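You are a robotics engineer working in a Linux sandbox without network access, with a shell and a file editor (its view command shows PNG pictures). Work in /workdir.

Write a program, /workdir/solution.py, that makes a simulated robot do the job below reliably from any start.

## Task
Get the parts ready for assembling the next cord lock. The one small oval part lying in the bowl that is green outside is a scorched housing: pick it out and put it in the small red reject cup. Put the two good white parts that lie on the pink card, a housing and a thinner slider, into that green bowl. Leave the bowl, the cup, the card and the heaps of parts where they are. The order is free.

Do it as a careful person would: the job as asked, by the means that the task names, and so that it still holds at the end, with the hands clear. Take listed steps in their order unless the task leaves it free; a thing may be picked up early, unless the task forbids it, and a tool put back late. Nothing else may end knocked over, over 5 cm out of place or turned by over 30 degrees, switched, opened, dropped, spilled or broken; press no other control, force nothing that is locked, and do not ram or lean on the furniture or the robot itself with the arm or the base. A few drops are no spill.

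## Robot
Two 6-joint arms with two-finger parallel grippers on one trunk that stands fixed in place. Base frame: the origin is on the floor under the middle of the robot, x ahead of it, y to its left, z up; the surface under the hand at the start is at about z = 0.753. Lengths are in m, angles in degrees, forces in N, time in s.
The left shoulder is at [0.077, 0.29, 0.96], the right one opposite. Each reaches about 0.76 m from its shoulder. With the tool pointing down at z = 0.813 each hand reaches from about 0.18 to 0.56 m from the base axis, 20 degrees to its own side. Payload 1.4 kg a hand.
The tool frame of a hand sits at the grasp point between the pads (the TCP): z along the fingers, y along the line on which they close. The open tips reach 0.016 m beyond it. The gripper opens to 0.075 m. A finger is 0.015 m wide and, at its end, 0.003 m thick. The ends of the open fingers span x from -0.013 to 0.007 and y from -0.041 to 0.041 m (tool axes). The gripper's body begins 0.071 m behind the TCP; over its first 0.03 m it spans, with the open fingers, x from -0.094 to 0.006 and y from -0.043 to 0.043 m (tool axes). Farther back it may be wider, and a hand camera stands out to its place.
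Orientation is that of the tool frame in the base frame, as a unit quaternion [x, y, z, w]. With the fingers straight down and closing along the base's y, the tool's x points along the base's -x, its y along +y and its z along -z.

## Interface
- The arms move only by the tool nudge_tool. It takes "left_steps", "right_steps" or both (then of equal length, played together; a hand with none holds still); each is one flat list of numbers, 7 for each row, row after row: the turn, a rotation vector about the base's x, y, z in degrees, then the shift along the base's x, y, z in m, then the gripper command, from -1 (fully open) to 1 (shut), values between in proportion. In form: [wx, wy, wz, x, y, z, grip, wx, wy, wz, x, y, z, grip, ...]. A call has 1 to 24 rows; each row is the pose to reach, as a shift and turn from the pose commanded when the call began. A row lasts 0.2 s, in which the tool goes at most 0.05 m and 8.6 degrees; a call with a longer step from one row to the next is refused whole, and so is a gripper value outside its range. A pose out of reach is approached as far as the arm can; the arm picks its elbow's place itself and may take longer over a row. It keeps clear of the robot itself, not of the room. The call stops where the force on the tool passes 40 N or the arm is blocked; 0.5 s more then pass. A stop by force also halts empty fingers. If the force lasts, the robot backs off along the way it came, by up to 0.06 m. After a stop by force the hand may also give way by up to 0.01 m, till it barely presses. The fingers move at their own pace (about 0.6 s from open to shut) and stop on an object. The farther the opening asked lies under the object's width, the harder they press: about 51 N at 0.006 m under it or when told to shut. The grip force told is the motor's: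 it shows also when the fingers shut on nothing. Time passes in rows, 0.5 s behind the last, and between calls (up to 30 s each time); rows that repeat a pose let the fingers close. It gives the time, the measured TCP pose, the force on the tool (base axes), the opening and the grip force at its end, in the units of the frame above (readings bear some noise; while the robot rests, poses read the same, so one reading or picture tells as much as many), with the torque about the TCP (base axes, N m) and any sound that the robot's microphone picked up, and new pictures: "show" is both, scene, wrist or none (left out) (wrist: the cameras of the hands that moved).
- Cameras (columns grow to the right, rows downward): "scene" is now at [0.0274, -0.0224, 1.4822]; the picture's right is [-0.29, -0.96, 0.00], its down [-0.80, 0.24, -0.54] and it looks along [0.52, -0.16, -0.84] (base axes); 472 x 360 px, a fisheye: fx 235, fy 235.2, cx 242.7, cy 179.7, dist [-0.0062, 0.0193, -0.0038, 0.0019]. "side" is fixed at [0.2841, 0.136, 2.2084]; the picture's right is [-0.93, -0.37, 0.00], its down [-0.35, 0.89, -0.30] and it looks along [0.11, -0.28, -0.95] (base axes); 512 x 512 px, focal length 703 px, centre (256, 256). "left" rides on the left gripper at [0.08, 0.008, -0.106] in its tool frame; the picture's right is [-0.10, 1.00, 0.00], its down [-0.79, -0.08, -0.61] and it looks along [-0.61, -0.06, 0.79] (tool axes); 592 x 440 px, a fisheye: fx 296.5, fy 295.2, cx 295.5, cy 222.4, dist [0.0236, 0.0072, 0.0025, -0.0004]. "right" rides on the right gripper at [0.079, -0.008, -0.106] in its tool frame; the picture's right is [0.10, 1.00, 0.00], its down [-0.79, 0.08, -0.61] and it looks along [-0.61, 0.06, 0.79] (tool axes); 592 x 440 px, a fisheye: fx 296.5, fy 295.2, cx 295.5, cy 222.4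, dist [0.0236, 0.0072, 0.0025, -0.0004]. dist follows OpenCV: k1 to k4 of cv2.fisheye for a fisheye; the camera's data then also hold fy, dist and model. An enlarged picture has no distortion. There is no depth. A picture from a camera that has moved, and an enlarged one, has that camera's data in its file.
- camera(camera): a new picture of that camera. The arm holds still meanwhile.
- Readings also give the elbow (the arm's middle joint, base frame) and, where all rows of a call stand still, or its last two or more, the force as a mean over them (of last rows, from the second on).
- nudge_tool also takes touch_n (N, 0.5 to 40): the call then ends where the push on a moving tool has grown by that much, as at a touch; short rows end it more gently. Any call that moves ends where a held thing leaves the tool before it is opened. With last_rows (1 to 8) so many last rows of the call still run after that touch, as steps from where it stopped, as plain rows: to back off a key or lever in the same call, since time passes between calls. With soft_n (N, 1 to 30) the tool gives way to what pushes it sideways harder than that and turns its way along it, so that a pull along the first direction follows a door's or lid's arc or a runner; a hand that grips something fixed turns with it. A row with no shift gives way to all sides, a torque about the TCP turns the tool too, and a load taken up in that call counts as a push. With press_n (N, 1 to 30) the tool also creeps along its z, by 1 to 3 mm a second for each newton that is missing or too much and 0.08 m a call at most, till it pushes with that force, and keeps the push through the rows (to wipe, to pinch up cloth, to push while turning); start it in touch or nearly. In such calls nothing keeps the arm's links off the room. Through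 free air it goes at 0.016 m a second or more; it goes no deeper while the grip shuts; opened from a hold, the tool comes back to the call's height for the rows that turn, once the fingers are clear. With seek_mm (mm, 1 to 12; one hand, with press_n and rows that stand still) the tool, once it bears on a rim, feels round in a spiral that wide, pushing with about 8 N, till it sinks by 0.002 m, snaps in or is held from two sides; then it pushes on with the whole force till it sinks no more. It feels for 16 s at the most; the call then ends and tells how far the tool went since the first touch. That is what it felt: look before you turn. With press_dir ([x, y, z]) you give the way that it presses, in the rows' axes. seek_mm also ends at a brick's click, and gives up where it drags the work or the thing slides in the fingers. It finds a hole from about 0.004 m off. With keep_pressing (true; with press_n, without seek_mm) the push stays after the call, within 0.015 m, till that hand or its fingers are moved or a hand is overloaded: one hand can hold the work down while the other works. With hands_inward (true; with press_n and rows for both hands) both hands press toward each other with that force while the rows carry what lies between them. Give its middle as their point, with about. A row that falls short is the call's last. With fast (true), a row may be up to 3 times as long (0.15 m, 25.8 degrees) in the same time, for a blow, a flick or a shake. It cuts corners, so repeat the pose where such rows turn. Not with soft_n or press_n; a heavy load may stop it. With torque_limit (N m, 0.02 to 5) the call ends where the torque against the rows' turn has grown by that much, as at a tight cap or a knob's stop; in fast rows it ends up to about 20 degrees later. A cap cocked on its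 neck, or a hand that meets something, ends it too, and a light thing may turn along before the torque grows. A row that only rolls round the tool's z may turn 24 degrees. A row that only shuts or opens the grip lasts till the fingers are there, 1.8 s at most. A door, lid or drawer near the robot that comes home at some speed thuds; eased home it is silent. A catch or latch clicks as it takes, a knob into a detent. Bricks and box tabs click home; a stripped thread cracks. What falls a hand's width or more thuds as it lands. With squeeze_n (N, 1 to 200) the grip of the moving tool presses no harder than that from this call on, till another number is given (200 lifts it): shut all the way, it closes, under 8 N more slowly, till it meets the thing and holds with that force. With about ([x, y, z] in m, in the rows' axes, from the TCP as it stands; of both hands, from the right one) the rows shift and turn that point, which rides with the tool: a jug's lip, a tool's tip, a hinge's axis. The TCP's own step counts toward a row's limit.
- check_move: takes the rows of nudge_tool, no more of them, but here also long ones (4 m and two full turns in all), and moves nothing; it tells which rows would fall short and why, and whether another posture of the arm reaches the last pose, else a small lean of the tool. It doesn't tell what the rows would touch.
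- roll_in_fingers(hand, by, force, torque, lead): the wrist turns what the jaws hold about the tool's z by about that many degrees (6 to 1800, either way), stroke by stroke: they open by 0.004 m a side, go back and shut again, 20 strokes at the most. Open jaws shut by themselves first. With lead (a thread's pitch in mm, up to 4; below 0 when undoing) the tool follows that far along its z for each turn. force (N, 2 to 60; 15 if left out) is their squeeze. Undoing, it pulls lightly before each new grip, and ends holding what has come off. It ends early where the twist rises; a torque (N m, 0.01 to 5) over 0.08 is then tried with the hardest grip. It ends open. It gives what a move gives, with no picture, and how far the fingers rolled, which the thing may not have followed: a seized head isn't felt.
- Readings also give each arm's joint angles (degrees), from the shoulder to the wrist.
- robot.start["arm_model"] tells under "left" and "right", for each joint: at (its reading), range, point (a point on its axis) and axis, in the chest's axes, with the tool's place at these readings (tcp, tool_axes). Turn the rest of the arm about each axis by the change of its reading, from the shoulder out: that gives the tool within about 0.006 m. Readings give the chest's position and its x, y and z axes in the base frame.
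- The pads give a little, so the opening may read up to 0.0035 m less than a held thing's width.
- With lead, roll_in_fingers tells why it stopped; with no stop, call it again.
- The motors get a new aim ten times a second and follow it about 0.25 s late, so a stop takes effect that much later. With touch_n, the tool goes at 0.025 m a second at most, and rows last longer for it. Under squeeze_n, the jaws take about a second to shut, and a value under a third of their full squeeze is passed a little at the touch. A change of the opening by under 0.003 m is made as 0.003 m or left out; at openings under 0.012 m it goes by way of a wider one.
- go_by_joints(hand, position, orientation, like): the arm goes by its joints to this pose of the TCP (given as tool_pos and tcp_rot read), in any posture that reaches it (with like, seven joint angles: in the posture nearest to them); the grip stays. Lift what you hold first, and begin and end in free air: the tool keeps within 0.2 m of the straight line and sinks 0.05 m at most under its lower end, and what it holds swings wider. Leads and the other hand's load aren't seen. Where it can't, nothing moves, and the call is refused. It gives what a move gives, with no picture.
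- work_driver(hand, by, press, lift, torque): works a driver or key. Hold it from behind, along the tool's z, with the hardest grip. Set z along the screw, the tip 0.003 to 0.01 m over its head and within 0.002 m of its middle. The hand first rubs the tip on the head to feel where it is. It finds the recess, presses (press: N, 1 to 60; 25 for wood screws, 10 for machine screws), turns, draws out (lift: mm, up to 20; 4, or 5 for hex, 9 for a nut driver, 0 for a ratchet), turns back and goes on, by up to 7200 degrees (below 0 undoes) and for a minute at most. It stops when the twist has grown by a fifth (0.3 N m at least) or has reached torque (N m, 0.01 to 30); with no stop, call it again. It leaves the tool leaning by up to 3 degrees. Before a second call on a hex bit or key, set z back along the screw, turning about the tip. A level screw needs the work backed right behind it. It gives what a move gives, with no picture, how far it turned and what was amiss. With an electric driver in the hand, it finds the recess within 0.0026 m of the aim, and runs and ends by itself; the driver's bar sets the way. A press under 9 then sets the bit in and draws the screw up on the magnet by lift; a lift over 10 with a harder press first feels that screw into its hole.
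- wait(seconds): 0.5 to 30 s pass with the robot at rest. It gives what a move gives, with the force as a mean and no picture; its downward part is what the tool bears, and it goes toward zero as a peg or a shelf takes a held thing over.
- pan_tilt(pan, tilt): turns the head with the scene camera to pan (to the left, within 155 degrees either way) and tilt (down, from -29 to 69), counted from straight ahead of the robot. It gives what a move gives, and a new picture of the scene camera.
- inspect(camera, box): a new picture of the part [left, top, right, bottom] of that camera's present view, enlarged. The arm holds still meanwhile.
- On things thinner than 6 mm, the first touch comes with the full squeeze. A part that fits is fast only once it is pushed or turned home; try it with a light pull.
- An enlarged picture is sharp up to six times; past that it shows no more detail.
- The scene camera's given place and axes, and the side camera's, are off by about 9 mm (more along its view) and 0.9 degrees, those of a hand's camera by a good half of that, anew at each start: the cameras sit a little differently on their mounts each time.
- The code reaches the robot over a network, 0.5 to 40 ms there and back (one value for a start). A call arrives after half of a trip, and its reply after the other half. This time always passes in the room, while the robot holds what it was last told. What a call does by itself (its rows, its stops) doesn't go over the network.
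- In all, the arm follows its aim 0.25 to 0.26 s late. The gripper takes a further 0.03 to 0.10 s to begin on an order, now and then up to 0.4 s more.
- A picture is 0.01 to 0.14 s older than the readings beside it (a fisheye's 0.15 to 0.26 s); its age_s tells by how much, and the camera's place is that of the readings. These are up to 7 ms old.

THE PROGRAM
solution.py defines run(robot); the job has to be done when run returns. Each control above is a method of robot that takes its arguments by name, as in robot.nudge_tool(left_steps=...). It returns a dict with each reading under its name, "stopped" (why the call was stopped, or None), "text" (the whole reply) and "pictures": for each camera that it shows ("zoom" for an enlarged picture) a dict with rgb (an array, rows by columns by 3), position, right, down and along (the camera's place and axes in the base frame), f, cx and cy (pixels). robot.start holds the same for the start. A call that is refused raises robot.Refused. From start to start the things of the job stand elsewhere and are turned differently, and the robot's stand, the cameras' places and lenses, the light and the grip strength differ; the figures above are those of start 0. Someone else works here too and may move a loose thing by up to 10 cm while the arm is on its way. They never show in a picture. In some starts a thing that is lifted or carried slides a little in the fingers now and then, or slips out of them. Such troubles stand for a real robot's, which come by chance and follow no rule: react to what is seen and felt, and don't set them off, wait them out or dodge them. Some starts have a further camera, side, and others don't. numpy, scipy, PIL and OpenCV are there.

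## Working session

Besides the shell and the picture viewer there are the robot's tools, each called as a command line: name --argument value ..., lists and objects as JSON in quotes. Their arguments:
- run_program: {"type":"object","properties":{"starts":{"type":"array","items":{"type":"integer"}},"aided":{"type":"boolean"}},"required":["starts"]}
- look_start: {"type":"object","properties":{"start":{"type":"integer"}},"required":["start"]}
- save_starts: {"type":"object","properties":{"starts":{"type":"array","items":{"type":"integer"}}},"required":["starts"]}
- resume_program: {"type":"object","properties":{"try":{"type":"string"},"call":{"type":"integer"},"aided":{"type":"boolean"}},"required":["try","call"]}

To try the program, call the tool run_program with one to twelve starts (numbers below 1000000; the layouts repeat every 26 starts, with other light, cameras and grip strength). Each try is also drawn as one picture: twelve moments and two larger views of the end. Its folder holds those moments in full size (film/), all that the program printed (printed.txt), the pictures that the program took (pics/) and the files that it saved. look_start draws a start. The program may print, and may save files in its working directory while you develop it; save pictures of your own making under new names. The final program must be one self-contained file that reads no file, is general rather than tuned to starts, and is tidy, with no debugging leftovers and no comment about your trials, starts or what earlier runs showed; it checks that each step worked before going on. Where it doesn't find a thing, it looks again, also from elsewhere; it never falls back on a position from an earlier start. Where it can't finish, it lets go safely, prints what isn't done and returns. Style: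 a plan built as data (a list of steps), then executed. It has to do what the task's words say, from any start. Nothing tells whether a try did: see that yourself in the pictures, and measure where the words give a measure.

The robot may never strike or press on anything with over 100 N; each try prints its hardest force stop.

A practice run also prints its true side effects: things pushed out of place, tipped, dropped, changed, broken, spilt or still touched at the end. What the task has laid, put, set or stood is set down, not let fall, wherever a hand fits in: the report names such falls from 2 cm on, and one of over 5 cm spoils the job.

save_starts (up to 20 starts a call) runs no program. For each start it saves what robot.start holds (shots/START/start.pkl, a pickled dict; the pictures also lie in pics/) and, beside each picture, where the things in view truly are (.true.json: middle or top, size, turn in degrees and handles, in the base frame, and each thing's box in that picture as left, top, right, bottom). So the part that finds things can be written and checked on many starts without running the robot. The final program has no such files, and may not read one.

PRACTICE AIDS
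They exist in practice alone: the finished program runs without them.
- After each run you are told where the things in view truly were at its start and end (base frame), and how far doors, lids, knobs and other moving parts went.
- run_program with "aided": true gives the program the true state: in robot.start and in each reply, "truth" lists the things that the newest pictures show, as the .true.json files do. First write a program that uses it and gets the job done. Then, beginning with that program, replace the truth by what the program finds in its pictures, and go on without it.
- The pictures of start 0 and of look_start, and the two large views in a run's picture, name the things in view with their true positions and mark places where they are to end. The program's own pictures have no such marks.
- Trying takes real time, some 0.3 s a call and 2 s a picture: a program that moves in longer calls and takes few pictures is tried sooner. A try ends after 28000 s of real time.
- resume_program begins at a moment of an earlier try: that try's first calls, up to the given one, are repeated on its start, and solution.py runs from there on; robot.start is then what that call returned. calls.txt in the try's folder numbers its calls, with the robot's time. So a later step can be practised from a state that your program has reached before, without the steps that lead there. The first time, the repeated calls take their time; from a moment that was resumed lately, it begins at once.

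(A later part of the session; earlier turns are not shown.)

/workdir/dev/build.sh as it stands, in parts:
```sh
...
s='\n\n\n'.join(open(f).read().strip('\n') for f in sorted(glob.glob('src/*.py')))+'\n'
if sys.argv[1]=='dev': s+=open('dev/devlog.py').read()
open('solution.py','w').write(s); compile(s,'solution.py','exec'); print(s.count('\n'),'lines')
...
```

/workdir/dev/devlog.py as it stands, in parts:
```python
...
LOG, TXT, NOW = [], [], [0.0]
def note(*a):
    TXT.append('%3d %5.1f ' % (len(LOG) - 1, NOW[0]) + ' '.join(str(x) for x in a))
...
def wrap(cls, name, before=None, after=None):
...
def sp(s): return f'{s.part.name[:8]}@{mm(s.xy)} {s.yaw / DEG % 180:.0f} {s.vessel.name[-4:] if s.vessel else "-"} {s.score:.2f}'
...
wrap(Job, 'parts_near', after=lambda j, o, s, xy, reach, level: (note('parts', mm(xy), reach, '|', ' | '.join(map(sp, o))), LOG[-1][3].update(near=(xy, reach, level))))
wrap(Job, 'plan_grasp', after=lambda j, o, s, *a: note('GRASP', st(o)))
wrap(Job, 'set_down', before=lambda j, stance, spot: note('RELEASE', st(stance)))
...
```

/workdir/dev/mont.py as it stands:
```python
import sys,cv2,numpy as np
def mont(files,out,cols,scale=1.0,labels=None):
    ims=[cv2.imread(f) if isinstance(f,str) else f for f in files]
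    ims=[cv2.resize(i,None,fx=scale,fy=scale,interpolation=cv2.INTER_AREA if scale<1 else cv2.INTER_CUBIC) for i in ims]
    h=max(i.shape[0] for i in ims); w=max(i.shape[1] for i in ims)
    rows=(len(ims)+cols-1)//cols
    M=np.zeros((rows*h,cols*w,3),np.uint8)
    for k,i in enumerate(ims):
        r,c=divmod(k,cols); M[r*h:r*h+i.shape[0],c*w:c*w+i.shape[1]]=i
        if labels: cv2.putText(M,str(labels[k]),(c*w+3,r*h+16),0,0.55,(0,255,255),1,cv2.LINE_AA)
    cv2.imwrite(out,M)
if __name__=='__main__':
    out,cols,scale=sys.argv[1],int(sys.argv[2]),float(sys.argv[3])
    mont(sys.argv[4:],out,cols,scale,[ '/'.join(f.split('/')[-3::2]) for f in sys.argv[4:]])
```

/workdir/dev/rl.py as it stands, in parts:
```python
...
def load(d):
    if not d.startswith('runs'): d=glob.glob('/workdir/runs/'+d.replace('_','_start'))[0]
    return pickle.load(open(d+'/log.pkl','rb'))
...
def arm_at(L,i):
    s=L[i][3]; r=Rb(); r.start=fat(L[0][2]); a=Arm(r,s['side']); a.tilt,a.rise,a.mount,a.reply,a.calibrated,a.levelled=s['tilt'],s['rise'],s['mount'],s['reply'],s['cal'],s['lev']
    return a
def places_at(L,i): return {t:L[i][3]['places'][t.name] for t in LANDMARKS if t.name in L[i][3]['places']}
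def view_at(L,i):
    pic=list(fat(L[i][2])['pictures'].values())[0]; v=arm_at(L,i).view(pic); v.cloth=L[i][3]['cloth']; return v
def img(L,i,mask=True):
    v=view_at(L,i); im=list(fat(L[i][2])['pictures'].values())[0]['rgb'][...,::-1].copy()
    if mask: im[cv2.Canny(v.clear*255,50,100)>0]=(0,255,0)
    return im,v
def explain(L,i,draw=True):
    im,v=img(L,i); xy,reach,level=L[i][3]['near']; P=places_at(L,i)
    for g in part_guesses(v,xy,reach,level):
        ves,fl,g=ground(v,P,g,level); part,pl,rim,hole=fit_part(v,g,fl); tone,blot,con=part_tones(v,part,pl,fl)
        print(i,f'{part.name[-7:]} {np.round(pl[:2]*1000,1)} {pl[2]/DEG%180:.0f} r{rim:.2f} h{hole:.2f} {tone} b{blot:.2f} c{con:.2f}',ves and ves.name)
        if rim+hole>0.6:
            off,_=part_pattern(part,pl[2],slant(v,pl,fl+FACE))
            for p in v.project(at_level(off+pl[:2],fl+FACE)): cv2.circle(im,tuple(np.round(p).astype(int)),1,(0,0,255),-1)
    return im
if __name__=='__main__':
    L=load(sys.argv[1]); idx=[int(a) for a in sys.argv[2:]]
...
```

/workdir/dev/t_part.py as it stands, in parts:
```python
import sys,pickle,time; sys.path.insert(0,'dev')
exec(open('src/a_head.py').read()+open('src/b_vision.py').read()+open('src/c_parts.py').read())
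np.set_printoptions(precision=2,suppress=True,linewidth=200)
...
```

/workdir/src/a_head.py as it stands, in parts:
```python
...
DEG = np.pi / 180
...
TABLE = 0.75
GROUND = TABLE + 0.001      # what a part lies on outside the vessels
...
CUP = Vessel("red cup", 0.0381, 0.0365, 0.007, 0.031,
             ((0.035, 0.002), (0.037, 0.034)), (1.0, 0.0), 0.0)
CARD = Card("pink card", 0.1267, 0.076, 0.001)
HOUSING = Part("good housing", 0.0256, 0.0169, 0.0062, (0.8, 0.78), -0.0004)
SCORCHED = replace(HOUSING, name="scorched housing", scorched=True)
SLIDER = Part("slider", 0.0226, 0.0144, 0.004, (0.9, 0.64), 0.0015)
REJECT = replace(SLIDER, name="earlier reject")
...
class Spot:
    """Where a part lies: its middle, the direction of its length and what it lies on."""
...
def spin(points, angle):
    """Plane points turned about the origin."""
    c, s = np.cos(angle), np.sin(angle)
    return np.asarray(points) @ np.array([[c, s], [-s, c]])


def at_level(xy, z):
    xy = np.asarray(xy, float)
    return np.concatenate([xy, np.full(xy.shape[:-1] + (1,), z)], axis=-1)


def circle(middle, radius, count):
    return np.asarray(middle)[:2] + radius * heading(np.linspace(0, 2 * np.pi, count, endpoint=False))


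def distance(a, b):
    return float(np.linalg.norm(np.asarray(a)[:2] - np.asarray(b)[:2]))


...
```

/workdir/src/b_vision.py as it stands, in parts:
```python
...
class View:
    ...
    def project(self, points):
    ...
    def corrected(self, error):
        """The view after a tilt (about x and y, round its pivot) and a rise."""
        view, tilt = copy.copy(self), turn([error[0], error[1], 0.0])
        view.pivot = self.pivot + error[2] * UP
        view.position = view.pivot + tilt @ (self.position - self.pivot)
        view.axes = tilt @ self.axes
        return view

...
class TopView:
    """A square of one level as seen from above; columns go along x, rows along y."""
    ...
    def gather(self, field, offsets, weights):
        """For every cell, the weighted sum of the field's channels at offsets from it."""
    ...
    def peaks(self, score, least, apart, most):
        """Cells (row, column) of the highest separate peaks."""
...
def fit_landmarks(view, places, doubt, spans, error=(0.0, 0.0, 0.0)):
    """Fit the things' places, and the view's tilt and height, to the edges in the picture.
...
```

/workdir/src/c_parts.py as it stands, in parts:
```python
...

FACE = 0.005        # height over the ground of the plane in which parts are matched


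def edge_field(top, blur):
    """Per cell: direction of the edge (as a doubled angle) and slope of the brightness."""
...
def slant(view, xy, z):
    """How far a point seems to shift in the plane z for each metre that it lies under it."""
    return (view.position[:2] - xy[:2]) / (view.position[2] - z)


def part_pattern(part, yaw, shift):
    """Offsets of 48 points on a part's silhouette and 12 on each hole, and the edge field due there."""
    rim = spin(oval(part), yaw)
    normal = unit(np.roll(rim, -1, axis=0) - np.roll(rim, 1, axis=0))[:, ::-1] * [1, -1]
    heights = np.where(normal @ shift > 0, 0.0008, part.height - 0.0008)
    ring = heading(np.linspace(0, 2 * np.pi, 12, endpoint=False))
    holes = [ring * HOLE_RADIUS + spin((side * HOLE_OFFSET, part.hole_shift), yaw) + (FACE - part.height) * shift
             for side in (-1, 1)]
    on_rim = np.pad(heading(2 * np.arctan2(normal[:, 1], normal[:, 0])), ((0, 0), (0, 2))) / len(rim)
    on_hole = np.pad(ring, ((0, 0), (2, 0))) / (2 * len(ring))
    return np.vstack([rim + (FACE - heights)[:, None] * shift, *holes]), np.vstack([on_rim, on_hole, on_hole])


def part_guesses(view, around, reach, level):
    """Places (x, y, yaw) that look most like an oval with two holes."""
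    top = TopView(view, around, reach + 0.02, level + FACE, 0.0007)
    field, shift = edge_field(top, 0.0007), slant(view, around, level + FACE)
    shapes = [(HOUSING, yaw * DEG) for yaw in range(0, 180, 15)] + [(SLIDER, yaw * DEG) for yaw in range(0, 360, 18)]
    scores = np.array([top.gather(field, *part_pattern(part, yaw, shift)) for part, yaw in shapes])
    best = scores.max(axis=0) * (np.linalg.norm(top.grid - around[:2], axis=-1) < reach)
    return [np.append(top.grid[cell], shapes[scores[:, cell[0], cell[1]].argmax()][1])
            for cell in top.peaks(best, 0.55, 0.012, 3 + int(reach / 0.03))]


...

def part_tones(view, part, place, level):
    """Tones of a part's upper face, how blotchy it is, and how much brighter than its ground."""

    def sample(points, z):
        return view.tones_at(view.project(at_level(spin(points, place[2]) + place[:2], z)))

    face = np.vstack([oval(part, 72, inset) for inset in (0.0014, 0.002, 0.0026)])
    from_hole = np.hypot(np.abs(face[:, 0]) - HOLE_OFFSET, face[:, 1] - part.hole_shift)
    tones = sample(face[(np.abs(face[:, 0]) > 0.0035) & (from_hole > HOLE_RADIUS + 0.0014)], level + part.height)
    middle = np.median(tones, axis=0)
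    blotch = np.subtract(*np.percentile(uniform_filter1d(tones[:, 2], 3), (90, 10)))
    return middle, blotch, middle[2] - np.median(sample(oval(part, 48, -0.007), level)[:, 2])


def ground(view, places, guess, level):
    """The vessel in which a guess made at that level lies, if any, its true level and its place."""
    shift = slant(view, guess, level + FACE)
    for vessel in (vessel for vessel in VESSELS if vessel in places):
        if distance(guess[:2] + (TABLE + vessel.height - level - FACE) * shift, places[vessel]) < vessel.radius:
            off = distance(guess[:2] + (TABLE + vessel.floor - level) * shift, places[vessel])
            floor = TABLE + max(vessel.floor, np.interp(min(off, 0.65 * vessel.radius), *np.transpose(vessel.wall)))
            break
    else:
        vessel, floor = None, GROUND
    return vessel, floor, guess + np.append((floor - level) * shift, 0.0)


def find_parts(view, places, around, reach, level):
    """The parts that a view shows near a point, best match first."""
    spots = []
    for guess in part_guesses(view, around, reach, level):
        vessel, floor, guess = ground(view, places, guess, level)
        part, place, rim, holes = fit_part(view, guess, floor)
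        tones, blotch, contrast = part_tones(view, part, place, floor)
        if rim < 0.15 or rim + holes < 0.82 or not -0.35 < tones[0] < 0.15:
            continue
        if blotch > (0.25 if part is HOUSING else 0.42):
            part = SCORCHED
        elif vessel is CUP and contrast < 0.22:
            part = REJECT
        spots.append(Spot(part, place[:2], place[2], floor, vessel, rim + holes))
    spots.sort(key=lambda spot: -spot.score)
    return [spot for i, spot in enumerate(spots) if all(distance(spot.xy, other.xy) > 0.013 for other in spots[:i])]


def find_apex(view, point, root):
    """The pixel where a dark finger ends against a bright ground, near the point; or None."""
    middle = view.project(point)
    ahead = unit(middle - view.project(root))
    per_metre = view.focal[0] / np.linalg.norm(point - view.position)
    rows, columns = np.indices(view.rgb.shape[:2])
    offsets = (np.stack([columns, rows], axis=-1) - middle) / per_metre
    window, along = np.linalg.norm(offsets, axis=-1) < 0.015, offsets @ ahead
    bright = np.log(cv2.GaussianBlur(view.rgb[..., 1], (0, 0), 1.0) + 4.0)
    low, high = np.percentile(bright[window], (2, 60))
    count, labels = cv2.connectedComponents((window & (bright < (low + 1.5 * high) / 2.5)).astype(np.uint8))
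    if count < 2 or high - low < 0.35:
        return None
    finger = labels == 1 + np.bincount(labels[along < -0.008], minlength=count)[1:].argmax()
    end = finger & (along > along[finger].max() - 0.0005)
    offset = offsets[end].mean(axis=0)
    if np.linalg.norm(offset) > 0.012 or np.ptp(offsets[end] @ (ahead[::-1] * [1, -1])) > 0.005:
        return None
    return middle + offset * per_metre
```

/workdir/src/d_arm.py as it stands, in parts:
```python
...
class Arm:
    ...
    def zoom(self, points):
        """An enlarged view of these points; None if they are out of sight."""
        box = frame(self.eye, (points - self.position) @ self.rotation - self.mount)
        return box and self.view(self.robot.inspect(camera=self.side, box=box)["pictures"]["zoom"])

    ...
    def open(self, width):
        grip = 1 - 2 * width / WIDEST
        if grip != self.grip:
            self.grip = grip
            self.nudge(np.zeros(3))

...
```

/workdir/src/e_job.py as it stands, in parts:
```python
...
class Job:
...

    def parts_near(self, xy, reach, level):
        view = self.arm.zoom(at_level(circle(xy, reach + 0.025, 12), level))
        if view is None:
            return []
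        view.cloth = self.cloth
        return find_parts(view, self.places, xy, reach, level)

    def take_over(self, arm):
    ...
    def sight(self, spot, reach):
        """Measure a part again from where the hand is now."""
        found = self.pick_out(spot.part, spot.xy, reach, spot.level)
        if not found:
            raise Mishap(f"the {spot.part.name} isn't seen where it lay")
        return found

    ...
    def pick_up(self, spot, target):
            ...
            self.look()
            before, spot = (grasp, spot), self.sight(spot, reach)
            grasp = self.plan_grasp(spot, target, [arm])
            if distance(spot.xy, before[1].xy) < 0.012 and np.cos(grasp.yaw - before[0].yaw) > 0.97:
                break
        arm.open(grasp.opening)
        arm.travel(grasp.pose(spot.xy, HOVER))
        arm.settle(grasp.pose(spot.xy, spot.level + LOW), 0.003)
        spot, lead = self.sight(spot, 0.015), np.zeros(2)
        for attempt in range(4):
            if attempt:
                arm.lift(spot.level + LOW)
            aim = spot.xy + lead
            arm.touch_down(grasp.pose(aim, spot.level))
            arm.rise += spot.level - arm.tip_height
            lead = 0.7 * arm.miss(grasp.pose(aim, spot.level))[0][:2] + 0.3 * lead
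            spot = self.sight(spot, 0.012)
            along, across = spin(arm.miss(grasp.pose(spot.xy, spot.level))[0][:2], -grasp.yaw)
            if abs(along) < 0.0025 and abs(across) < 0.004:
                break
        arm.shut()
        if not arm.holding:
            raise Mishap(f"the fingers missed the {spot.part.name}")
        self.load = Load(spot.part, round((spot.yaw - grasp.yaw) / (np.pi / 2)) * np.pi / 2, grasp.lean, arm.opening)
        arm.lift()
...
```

View /workdir/dev/m1.png

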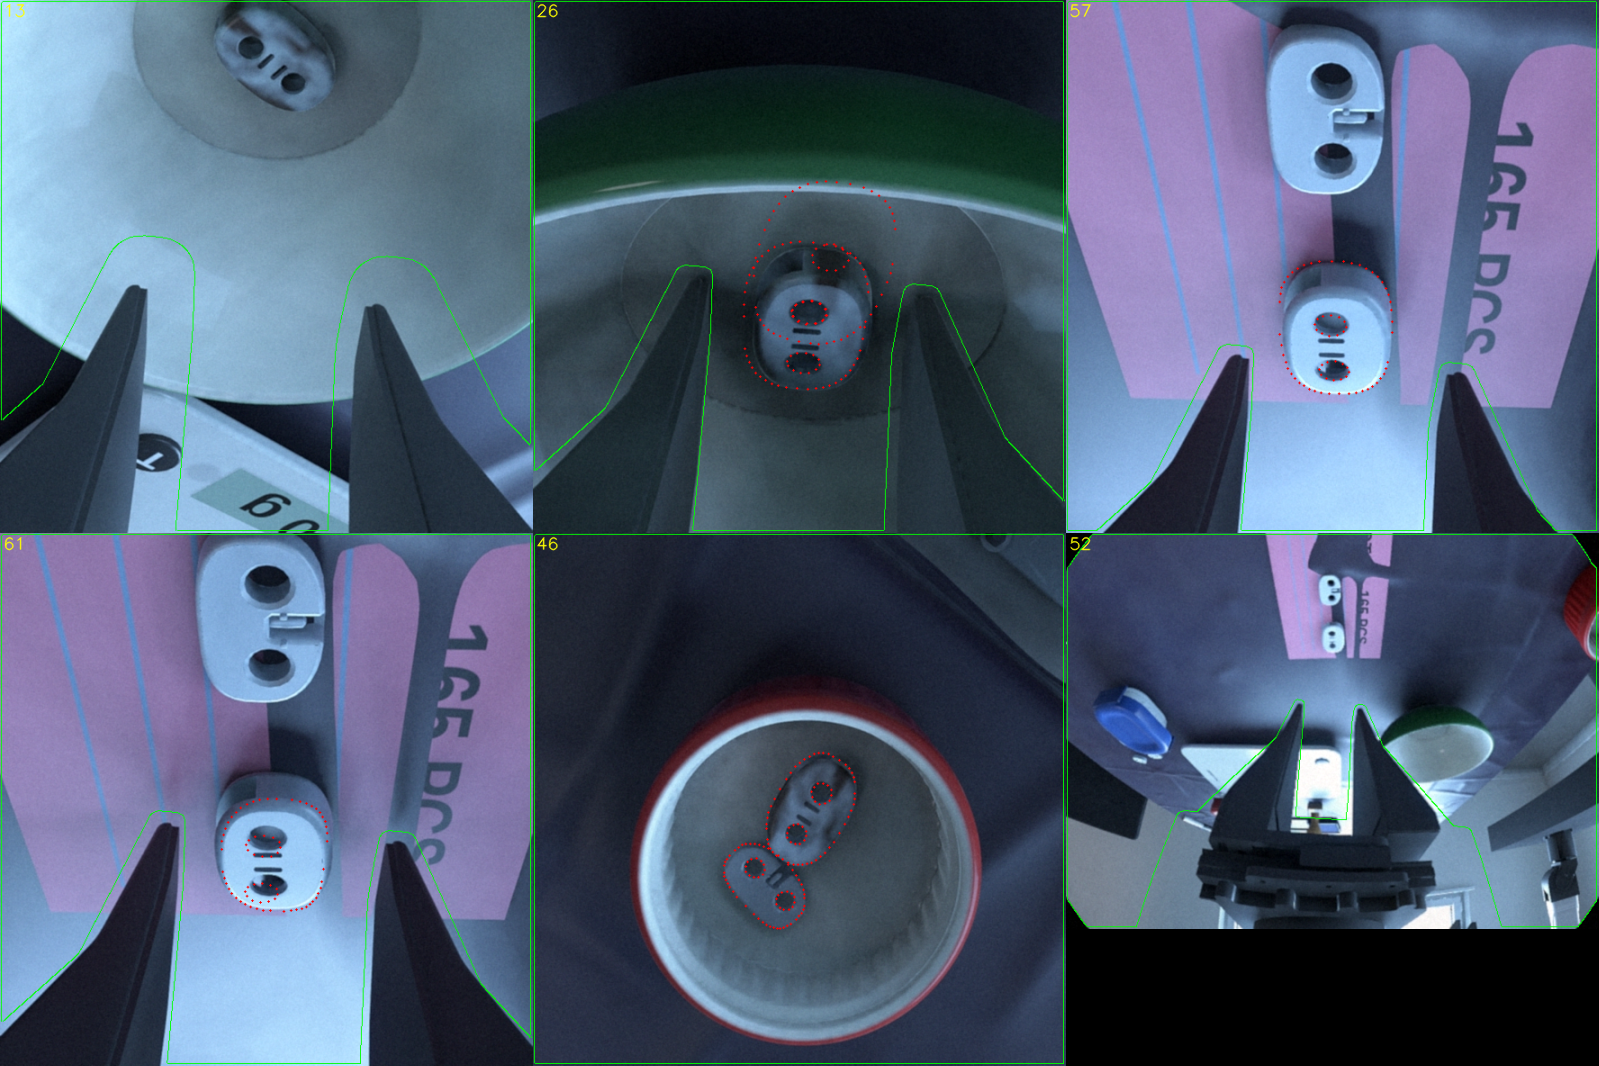

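```bash
cd /workdir && python - <<'E'
s=open('src/c_parts.py').read()
a=s.index('def part_guesses'); b=s.index('def part_tones')
s=s[:a]+'''def part_guesses(view, around, reach, level, shapes):
    """Where the view looks most like one of the shapes (part, yaw): each part's best place there."""
    top = TopView(view, around, reach + 0.022, level + FACE, 0.0007)
    field, shift = edge_field(top, 0.0007), slant(view, around, level + FACE)
    scores = np.array([top.gather(field, *part_pattern(part, yaw, shift)) for part, yaw in shapes])
    best = scores.max(axis=0) * (np.linalg.norm(top.grid - around[:2], axis=-1) < reach)
    guesses = []
    for cell in top.peaks(best, 0.55, 0.012, 2 + int(reach / 0.02)):
        near = np.linalg.norm(top.grid - top.grid[cell], axis=-1) < 0.0045
        local = scores[:, near]
        guesses.append({shapes[i][0]: np.append(top.grid[near][local[i].argmax()], shapes[i][1])
                        for i in np.argsort(local.max(axis=1))})
    return guesses


def fit_part(view, part, guess, level):
    """How well a part's rim and holes match near a guess, and its place (x, y, yaw)."""
    top = TopView(view, guess, 0.028, level + FACE, 0.00025)
    fields = [edge_field(top, blur) for blur in (0.0007, 0.00035)]
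    shift = slant(view, guess, level + FACE)

    def match(place, field):
        offsets, weights = part_pattern(part, place[2], shift)
        cells = ((offsets + place[:2] - top.grid[0, 0]) / top.step).T[::-1]
        votes = sum(map_coordinates(field[..., i], cells, order=1) * weights[:, i] for i in range(4))
        return np.add.reduceat(votes, (0, 48, 60))

    fits = []
    for place in (guess, guess + np.append(spin((0, part.hole_shift), guess[2]), np.pi)):
        for field in fields:
            simplex = place + np.vstack([np.zeros(3), np.diag([0.0008, 0.0008, 6 * DEG])])
            place = minimize(lambda values: -match(values, field).sum(), place, method="Nelder-Mead",
                             options={"initial_simplex": simplex, "maxfev": 50}).x
        rim, *holes = match(place, fields[-1])
        fits.append((min(rim + 2 * min(holes), 6 * rim), place))
    return max(fits, key=lambda fit: fit[0])


'''+s[b:]
a=s.index('def ground('); b=s.index('def find_apex')
s=s[:a]+'''def ground(view, places, guess, level):
    """The vessel, if any, in which a guess made for that level lies, and the level that is there."""
    shift = slant(view, guess, level + FACE)
    for vessel in (vessel for vessel in VESSELS if vessel in places):
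        if distance(guess[:2] + (TABLE + vessel.height - level - FACE) * shift, places[vessel]) < vessel.radius:
            off = distance(guess[:2] + (TABLE + vessel.floor - level) * shift, places[vessel])
            wall = np.interp(min(off, 0.65 * vessel.radius), *np.transpose(vessel.wall))
            return vessel, TABLE + max(vessel.floor, wall)
    return None, GROUND


def find_parts(view, places, around, reach, level):
    """The parts that a view shows near a point, best match first."""
    shapes = [(HOUSING, yaw * DEG) for yaw in range(0, 180, 15)] + [(SLIDER, yaw * DEG) for yaw in range(0, 360, 18)]
    spots = []
    for guesses in part_guesses(view, around, reach, level, shapes):
        vessel, floor = ground(view, places, guesses[HOUSING], level)
        moved = np.append((floor - level) * slant(view, guesses[HOUSING], level + FACE), 0.0)
        score, place, part = max(((*fit_part(view, part, guess + moved, floor), part)
                                  for part, guess in guesses.items()), key=lambda fit: fit[0])
        tones, blotch, contrast = part_tones(view, part, place, floor)
        if score < MATCH or not -0.35 < tones[0] < 0.15:
            continue
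        if blotch > (0.28 if part is HOUSING else 0.45):
            part = SCORCHED
        elif vessel is CUP and contrast < 0.22:
            part = REJECT
        spots.append(Spot(part, place[:2], place[2], floor, vessel, score))
    spots.sort(key=lambda spot: -spot.score)
    return [spot for i, spot in enumerate(spots) if all(distance(spot.xy, other.xy) > 0.013 for other in spots[:i])]


def track_part(view, spot, reach):
    """The spot of a known part, measured again; None if the view doesn't show it."""
    shapes = [(spot.part, spot.yaw + swing * DEG) for swing in range(-20, 21, 10)]
    fits = [fit_part(view, spot.part, guesses[spot.part], spot.level)
            for guesses in part_guesses(view, spot.xy, reach, spot.level, shapes)]
    score, place = max(fits, key=lambda fit: fit[0], default=(0.0, None))
    return replace(spot, xy=place[:2], yaw=place[2], score=score) if score > MATCH else None


'''+s[b:]
s=s.replace('''are matched
''','''are matched
MATCH = 0.84        # least score of a part, of 2 for a perfect one
''',1)
s=s.replace("np.where(normal @ shift > 0, 0.0008, part.height - 0.0008)","np.where(normal @ shift > 0, 0.0012, part.height - 0.0008)")
open('src/c_parts.py','w').write(s)

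s=open('src/e_job.py').read()
s=s.replace('''    def parts_near(self, xy, reach, level):
        view = self.arm.zoom(at_level(circle(xy, reach + 0.025, 12), level))
        if view is None:
            return []
        view.cloth = self.cloth
        return find_parts(view, self.places, xy, reach, level)
''','''    def close_view(self, xy, reach, level):
        view = self.arm.zoom(at_level(circle(xy, reach + 0.025, 12), level))
        if view:
            view.cloth = self.cloth
        return view

    def parts_near(self, xy, reach, level):
        view = self.close_view(xy, reach, level)
        return find_parts(view, self.places, xy, reach, level) if view else []

    def track(self, spot):
        """Measure a part again from close by; it keeps its spot where the fingers or a rim hide it."""
        view = self.close_view(spot.xy, 0.012, spot.level)
        return view and track_part(view, spot, 0.012) or spot
''')
s=s.replace("spot, lead = self.sight(spot, 0.015), np.zeros(2)","spot, lead = self.track(spot), np.zeros(2)")
s=s.replace("spot = self.sight(spot, 0.012)","spot = self.track(spot)")
open('src/e_job.py','w').write(s)
s=open('dev/devlog.py').read()
s=s.replace("wrap(Job, 'plan_grasp'","wrap(Job, 'track', after=lambda j, o, s, spot: (note('track', 'LOST' if o is spot else sp(o)), LOG[-1][3].update(near=(spot.xy, 0.012, spot.level), track=(spot.part.name, spot.yaw))))\nwrap(Job, 'plan_grasp'")
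open('dev/devlog.py','w').write(s)
s=open('dev/rl.py').read()
a=s.index('def explain'); b=s.index("if __name__")
s=s[:a]+'''SH=[(HOUSING, yaw * DEG) for yaw in range(0, 180, 15)] + [(SLIDER, yaw * DEG) for yaw in range(0, 360, 18)]
def explain(L,i,least=0.6):
    im,v=img(L,i); xy,reach,level=L[i][3]['near']; P=places_at(L,i)
    for G in part_guesses(v,xy,reach,level,SH):
        ves,fl=ground(v,P,G[HOUSING],level); mv=np.append((fl-level)*slant(v,G[HOUSING],level+FACE),0)
        F=sorted([(*fit_part(v,p,g+mv,fl),p) for p,g in G.items()],key=lambda f:-f[0]); sc,pl,part=F[0]; tone,blot,con=part_tones(v,part,pl,fl)
        if sc>least:
            print(i,f'{part.name[-7:]} {np.round(pl[:2]*1000,1)} {pl[2]/DEG%180:.0f} s{sc:.2f}/{F[1][0]:.2f} {tone} b{blot:.2f} c{con:.2f}',ves and ves.name)
            off,_=part_pattern(part,pl[2],slant(v,pl,fl+FACE))
            for p in v.project(at_level(off+pl[:2],fl+FACE)): cv2.circle(im,tuple(np.round(p).astype(int)),1,(0,0,255),-1)
    return im
'''+s[b:]
open('dev/rl.py','w').write(s)
E
python - <<'E'
exec(open('/workdir/dev/rl.py').read().split("if __name__")[0])
L=load('007_0'); idx=[i for i,e in enumerate(L) if e[3] and 'near' in e[3]]
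for i in idx[:16]+idx[-5:]: explain(L,i,0.65)
E
```

```text
9 housing [437.1  56.3] 96 s1.15/0.63 [-0.09 -0.15  0.81] b0.57 c0.03 green bowl
18 housing [435.   58.4] 95 s1.16/0.97 [-0.09 -0.17  0.7 ] b0.63 c0.01 green bowl
20 housing [434.2  59.3] 96 s1.08/0.93 [-0.11 -0.18  0.47] b0.57 c-0.00 green bowl
26 housing [433.9  58.9] 95 s1.03/0.91 [-0.11 -0.18  0.15] b1.01 c0.17 green bowl
26 housing [433.1  48. ] 84 s0.73/0.69 [-0.1  -0.21  0.26] b0.56 c0.28 green bowl
32 slider [ 329.1 -125.7] 79 s1.13/1.06 [-0.11 -0.14  0.47] b0.18 c0.02 red cup
46 slider [ 326.4 -125.3] 81 s1.18/1.08 [-0.11 -0.13  0.35] b0.18 c-0.03 red cup
46 housing [ 304.9 -128.7] 7 s1.10/1.00 [-0.07 -0.15  0.28] b0.69 c0.09 red cup
49 housing [531.4 -55.2] 94 s1.49/0.95 [-0.12 -0.18  1.14] b0.07 c0.51 None
49 slider [535.5 -95. ] 95 s1.45/1.12 [-0.12 -0.18  1.12] b0.02 c0.50 None
53 housing [533.3 -50.9] 95 s1.49/1.08 [-0.09 -0.18  1.13] b0.11 c0.46 None
53 slider [537.7 -90.6] 97 s1.27/1.07 [-0.1  -0.17  1.09] b0.02 c0.46 None
57 housing [533.5 -50.4] 96 s1.29/0.96 [-0.08 -0.22  1.19] b0.20 c0.37 None
61 housing [534.6 -53.7] 95 s1.05/0.78 [-0.07 -0.19  1.12] b0.62 c0.48 None
67 housing [532.5 -52.3] 94 s1.50/0.99 [-0.12 -0.18  1.11] b0.07 c0.51 None
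67 slider [536.4 -92.2] 95 s1.46/1.16 [-0.12 -0.18  1.09] b0.02 c0.51 None
71 housing [535.3 -52.8] 95 s1.49/1.07 [-0.09 -0.17  0.97] b0.09 c0.46 None
71 slider [539.4 -92.5] 96 s1.29/1.09 [-0.1  -0.16  0.93] b0.02 c0.47 None
75 housing [534.7 -51.2] 96 s1.28/0.94 [-0.09 -0.2   1.06] b0.17 c0.37 None
81 housing [534.6 -54.3] 95 s1.08/0.78 [-0.07 -0.19  1.03] b0.64 c0.49 None
87 housing [532.2 -52.3] 94 s1.49/0.92 [-0.12 -0.23  1.21] b0.06 c0.51 None
87 slider [536.  -92.2] 95 s1.48/1.19 [-0.12 -0.22  1.2 ] b0.02 c0.50 None
91 housing [535.3 -53.1] 95 s1.51/1.08 [-0.09 -0.18  1.06] b0.11 c0.46 None
91 slider [539.4 -92.8] 96 s1.29/1.10 [-0.09 -0.16  1.02] b0.02 c0.47 None
565 housing [516.4 -91.2] 96 s0.78/0.72 [-0.15 -0.13  0.66] b1.93 c0.71 None
571 housing [521.2 -54.4] 92 s1.52/0.92 [-0.12 -0.17  0.99] b0.07 c0.56 None
571 slider [522.9 -94.5] 95 s1.54/1.14 [-0.13 -0.17  0.98] b0.02 c1.16 None
575 slider [520.5 -97.5] 95 s1.32/1.02 [-0.13 -0.18  1.11] b0.03 c1.12 None
575 housing [518.7 -57.8] 92 s1.50/1.01 [-0.13 -0.18  1.11] b0.05 c0.56 None
578 slider [518.9 -96.2] 93 s1.09/0.98 [-0.16 -0.16  1.04] b0.05 c1.01 None
584 housing [516.4 -91.7] 96 s0.81/0.77 [-0.14 -0.13  0.64] b1.91 c0.79 None
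```

```bash
cd /workdir && python - <<'E'
exec(open('/workdir/dev/rl.py').read().split("if __name__")[0])
L=load('007_0'); ims=[]
for i,part,yaw in ((53,HOUSING,95),(57,HOUSING,95),(61,HOUSING,95),(81,HOUSING,95),(26,HOUSING,95),(578,SLIDER,93),(584,SLIDER,93)):
    v=view_at(L,i); xy,reach,level=L[i][3]['near']; out=[]
    for dz in (-6,-3,0,3,6,9):
        w=v.corrected([0,0,dz/1000]); s=track_part(w,Spot(part,xy-dz/1000*slant(v,xy,level),yaw*DEG,level),0.012)
        out.append('%.2f'%s.score if s else '-')
    print(i,'tip z %.1f'%((arm_at(L,i).tip_height-TABLE)*1000),out)
for i in (57,61,81):
    v=view_at(L,i); P=places_at(L,i)
    e,pl,sh=fit_landmarks(v,{CARD:P[CARD]},np.array([0.1*DEG,0.1*DEG,0.01]),(0.008,0.004,0.002)); print(i,e[2]*1000,sh[CARD])
mont([explain(L,i) for i in (57,61,578,584)],'dev/m1.png',2,1.2)
E
```

```text
53 tip z 79.7 ['1.32', '1.47', '1.50', '1.33', '1.10', '0.99']
57 tip z 12.8 ['1.01', '1.11', '1.28', '1.04', '-', '-']
61 tip z 1.0 ['-', '0.95', '1.05', '1.14', '0.88', '-']
81 tip z 1.0 ['-', '0.99', '1.08', '1.16', '0.88', '-']
26 tip z 8.0 ['0.88', '1.04', '1.03', '0.84', '-', '-']
578 tip z 20.1 ['0.94', '0.99', '1.11', '1.11', '1.09', '1.07']
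584 tip z 1.0 ['-', '-', '-', '0.85', '1.04', '1.02']
57 0.981264624824946 (np.float64(0.32), np.float64(0.35))
61 3.4926446085161937 (np.float64(0.18), np.float64(0.25))
81 3.5029684902494527 (np.float64(0.18), np.float64(0.24))
57 housing [533.5 -50.4] 96 s1.29/0.96 [-0.08 -0.22  1.19] b0.20 c0.37 None
61 housing [534.6 -53.7] 95 s1.05/0.78 [-0.07 -0.19  1.12] b0.62 c0.48 None
578 slider [518.9 -96.2] 93 s1.09/0.98 [-0.16 -0.16  1.04] b0.05 c1.01 None
584 housing [516.4 -91.7] 96 s0.81/0.77 [-0.14 -0.13  0.64] b1.91 c0.79 None
```

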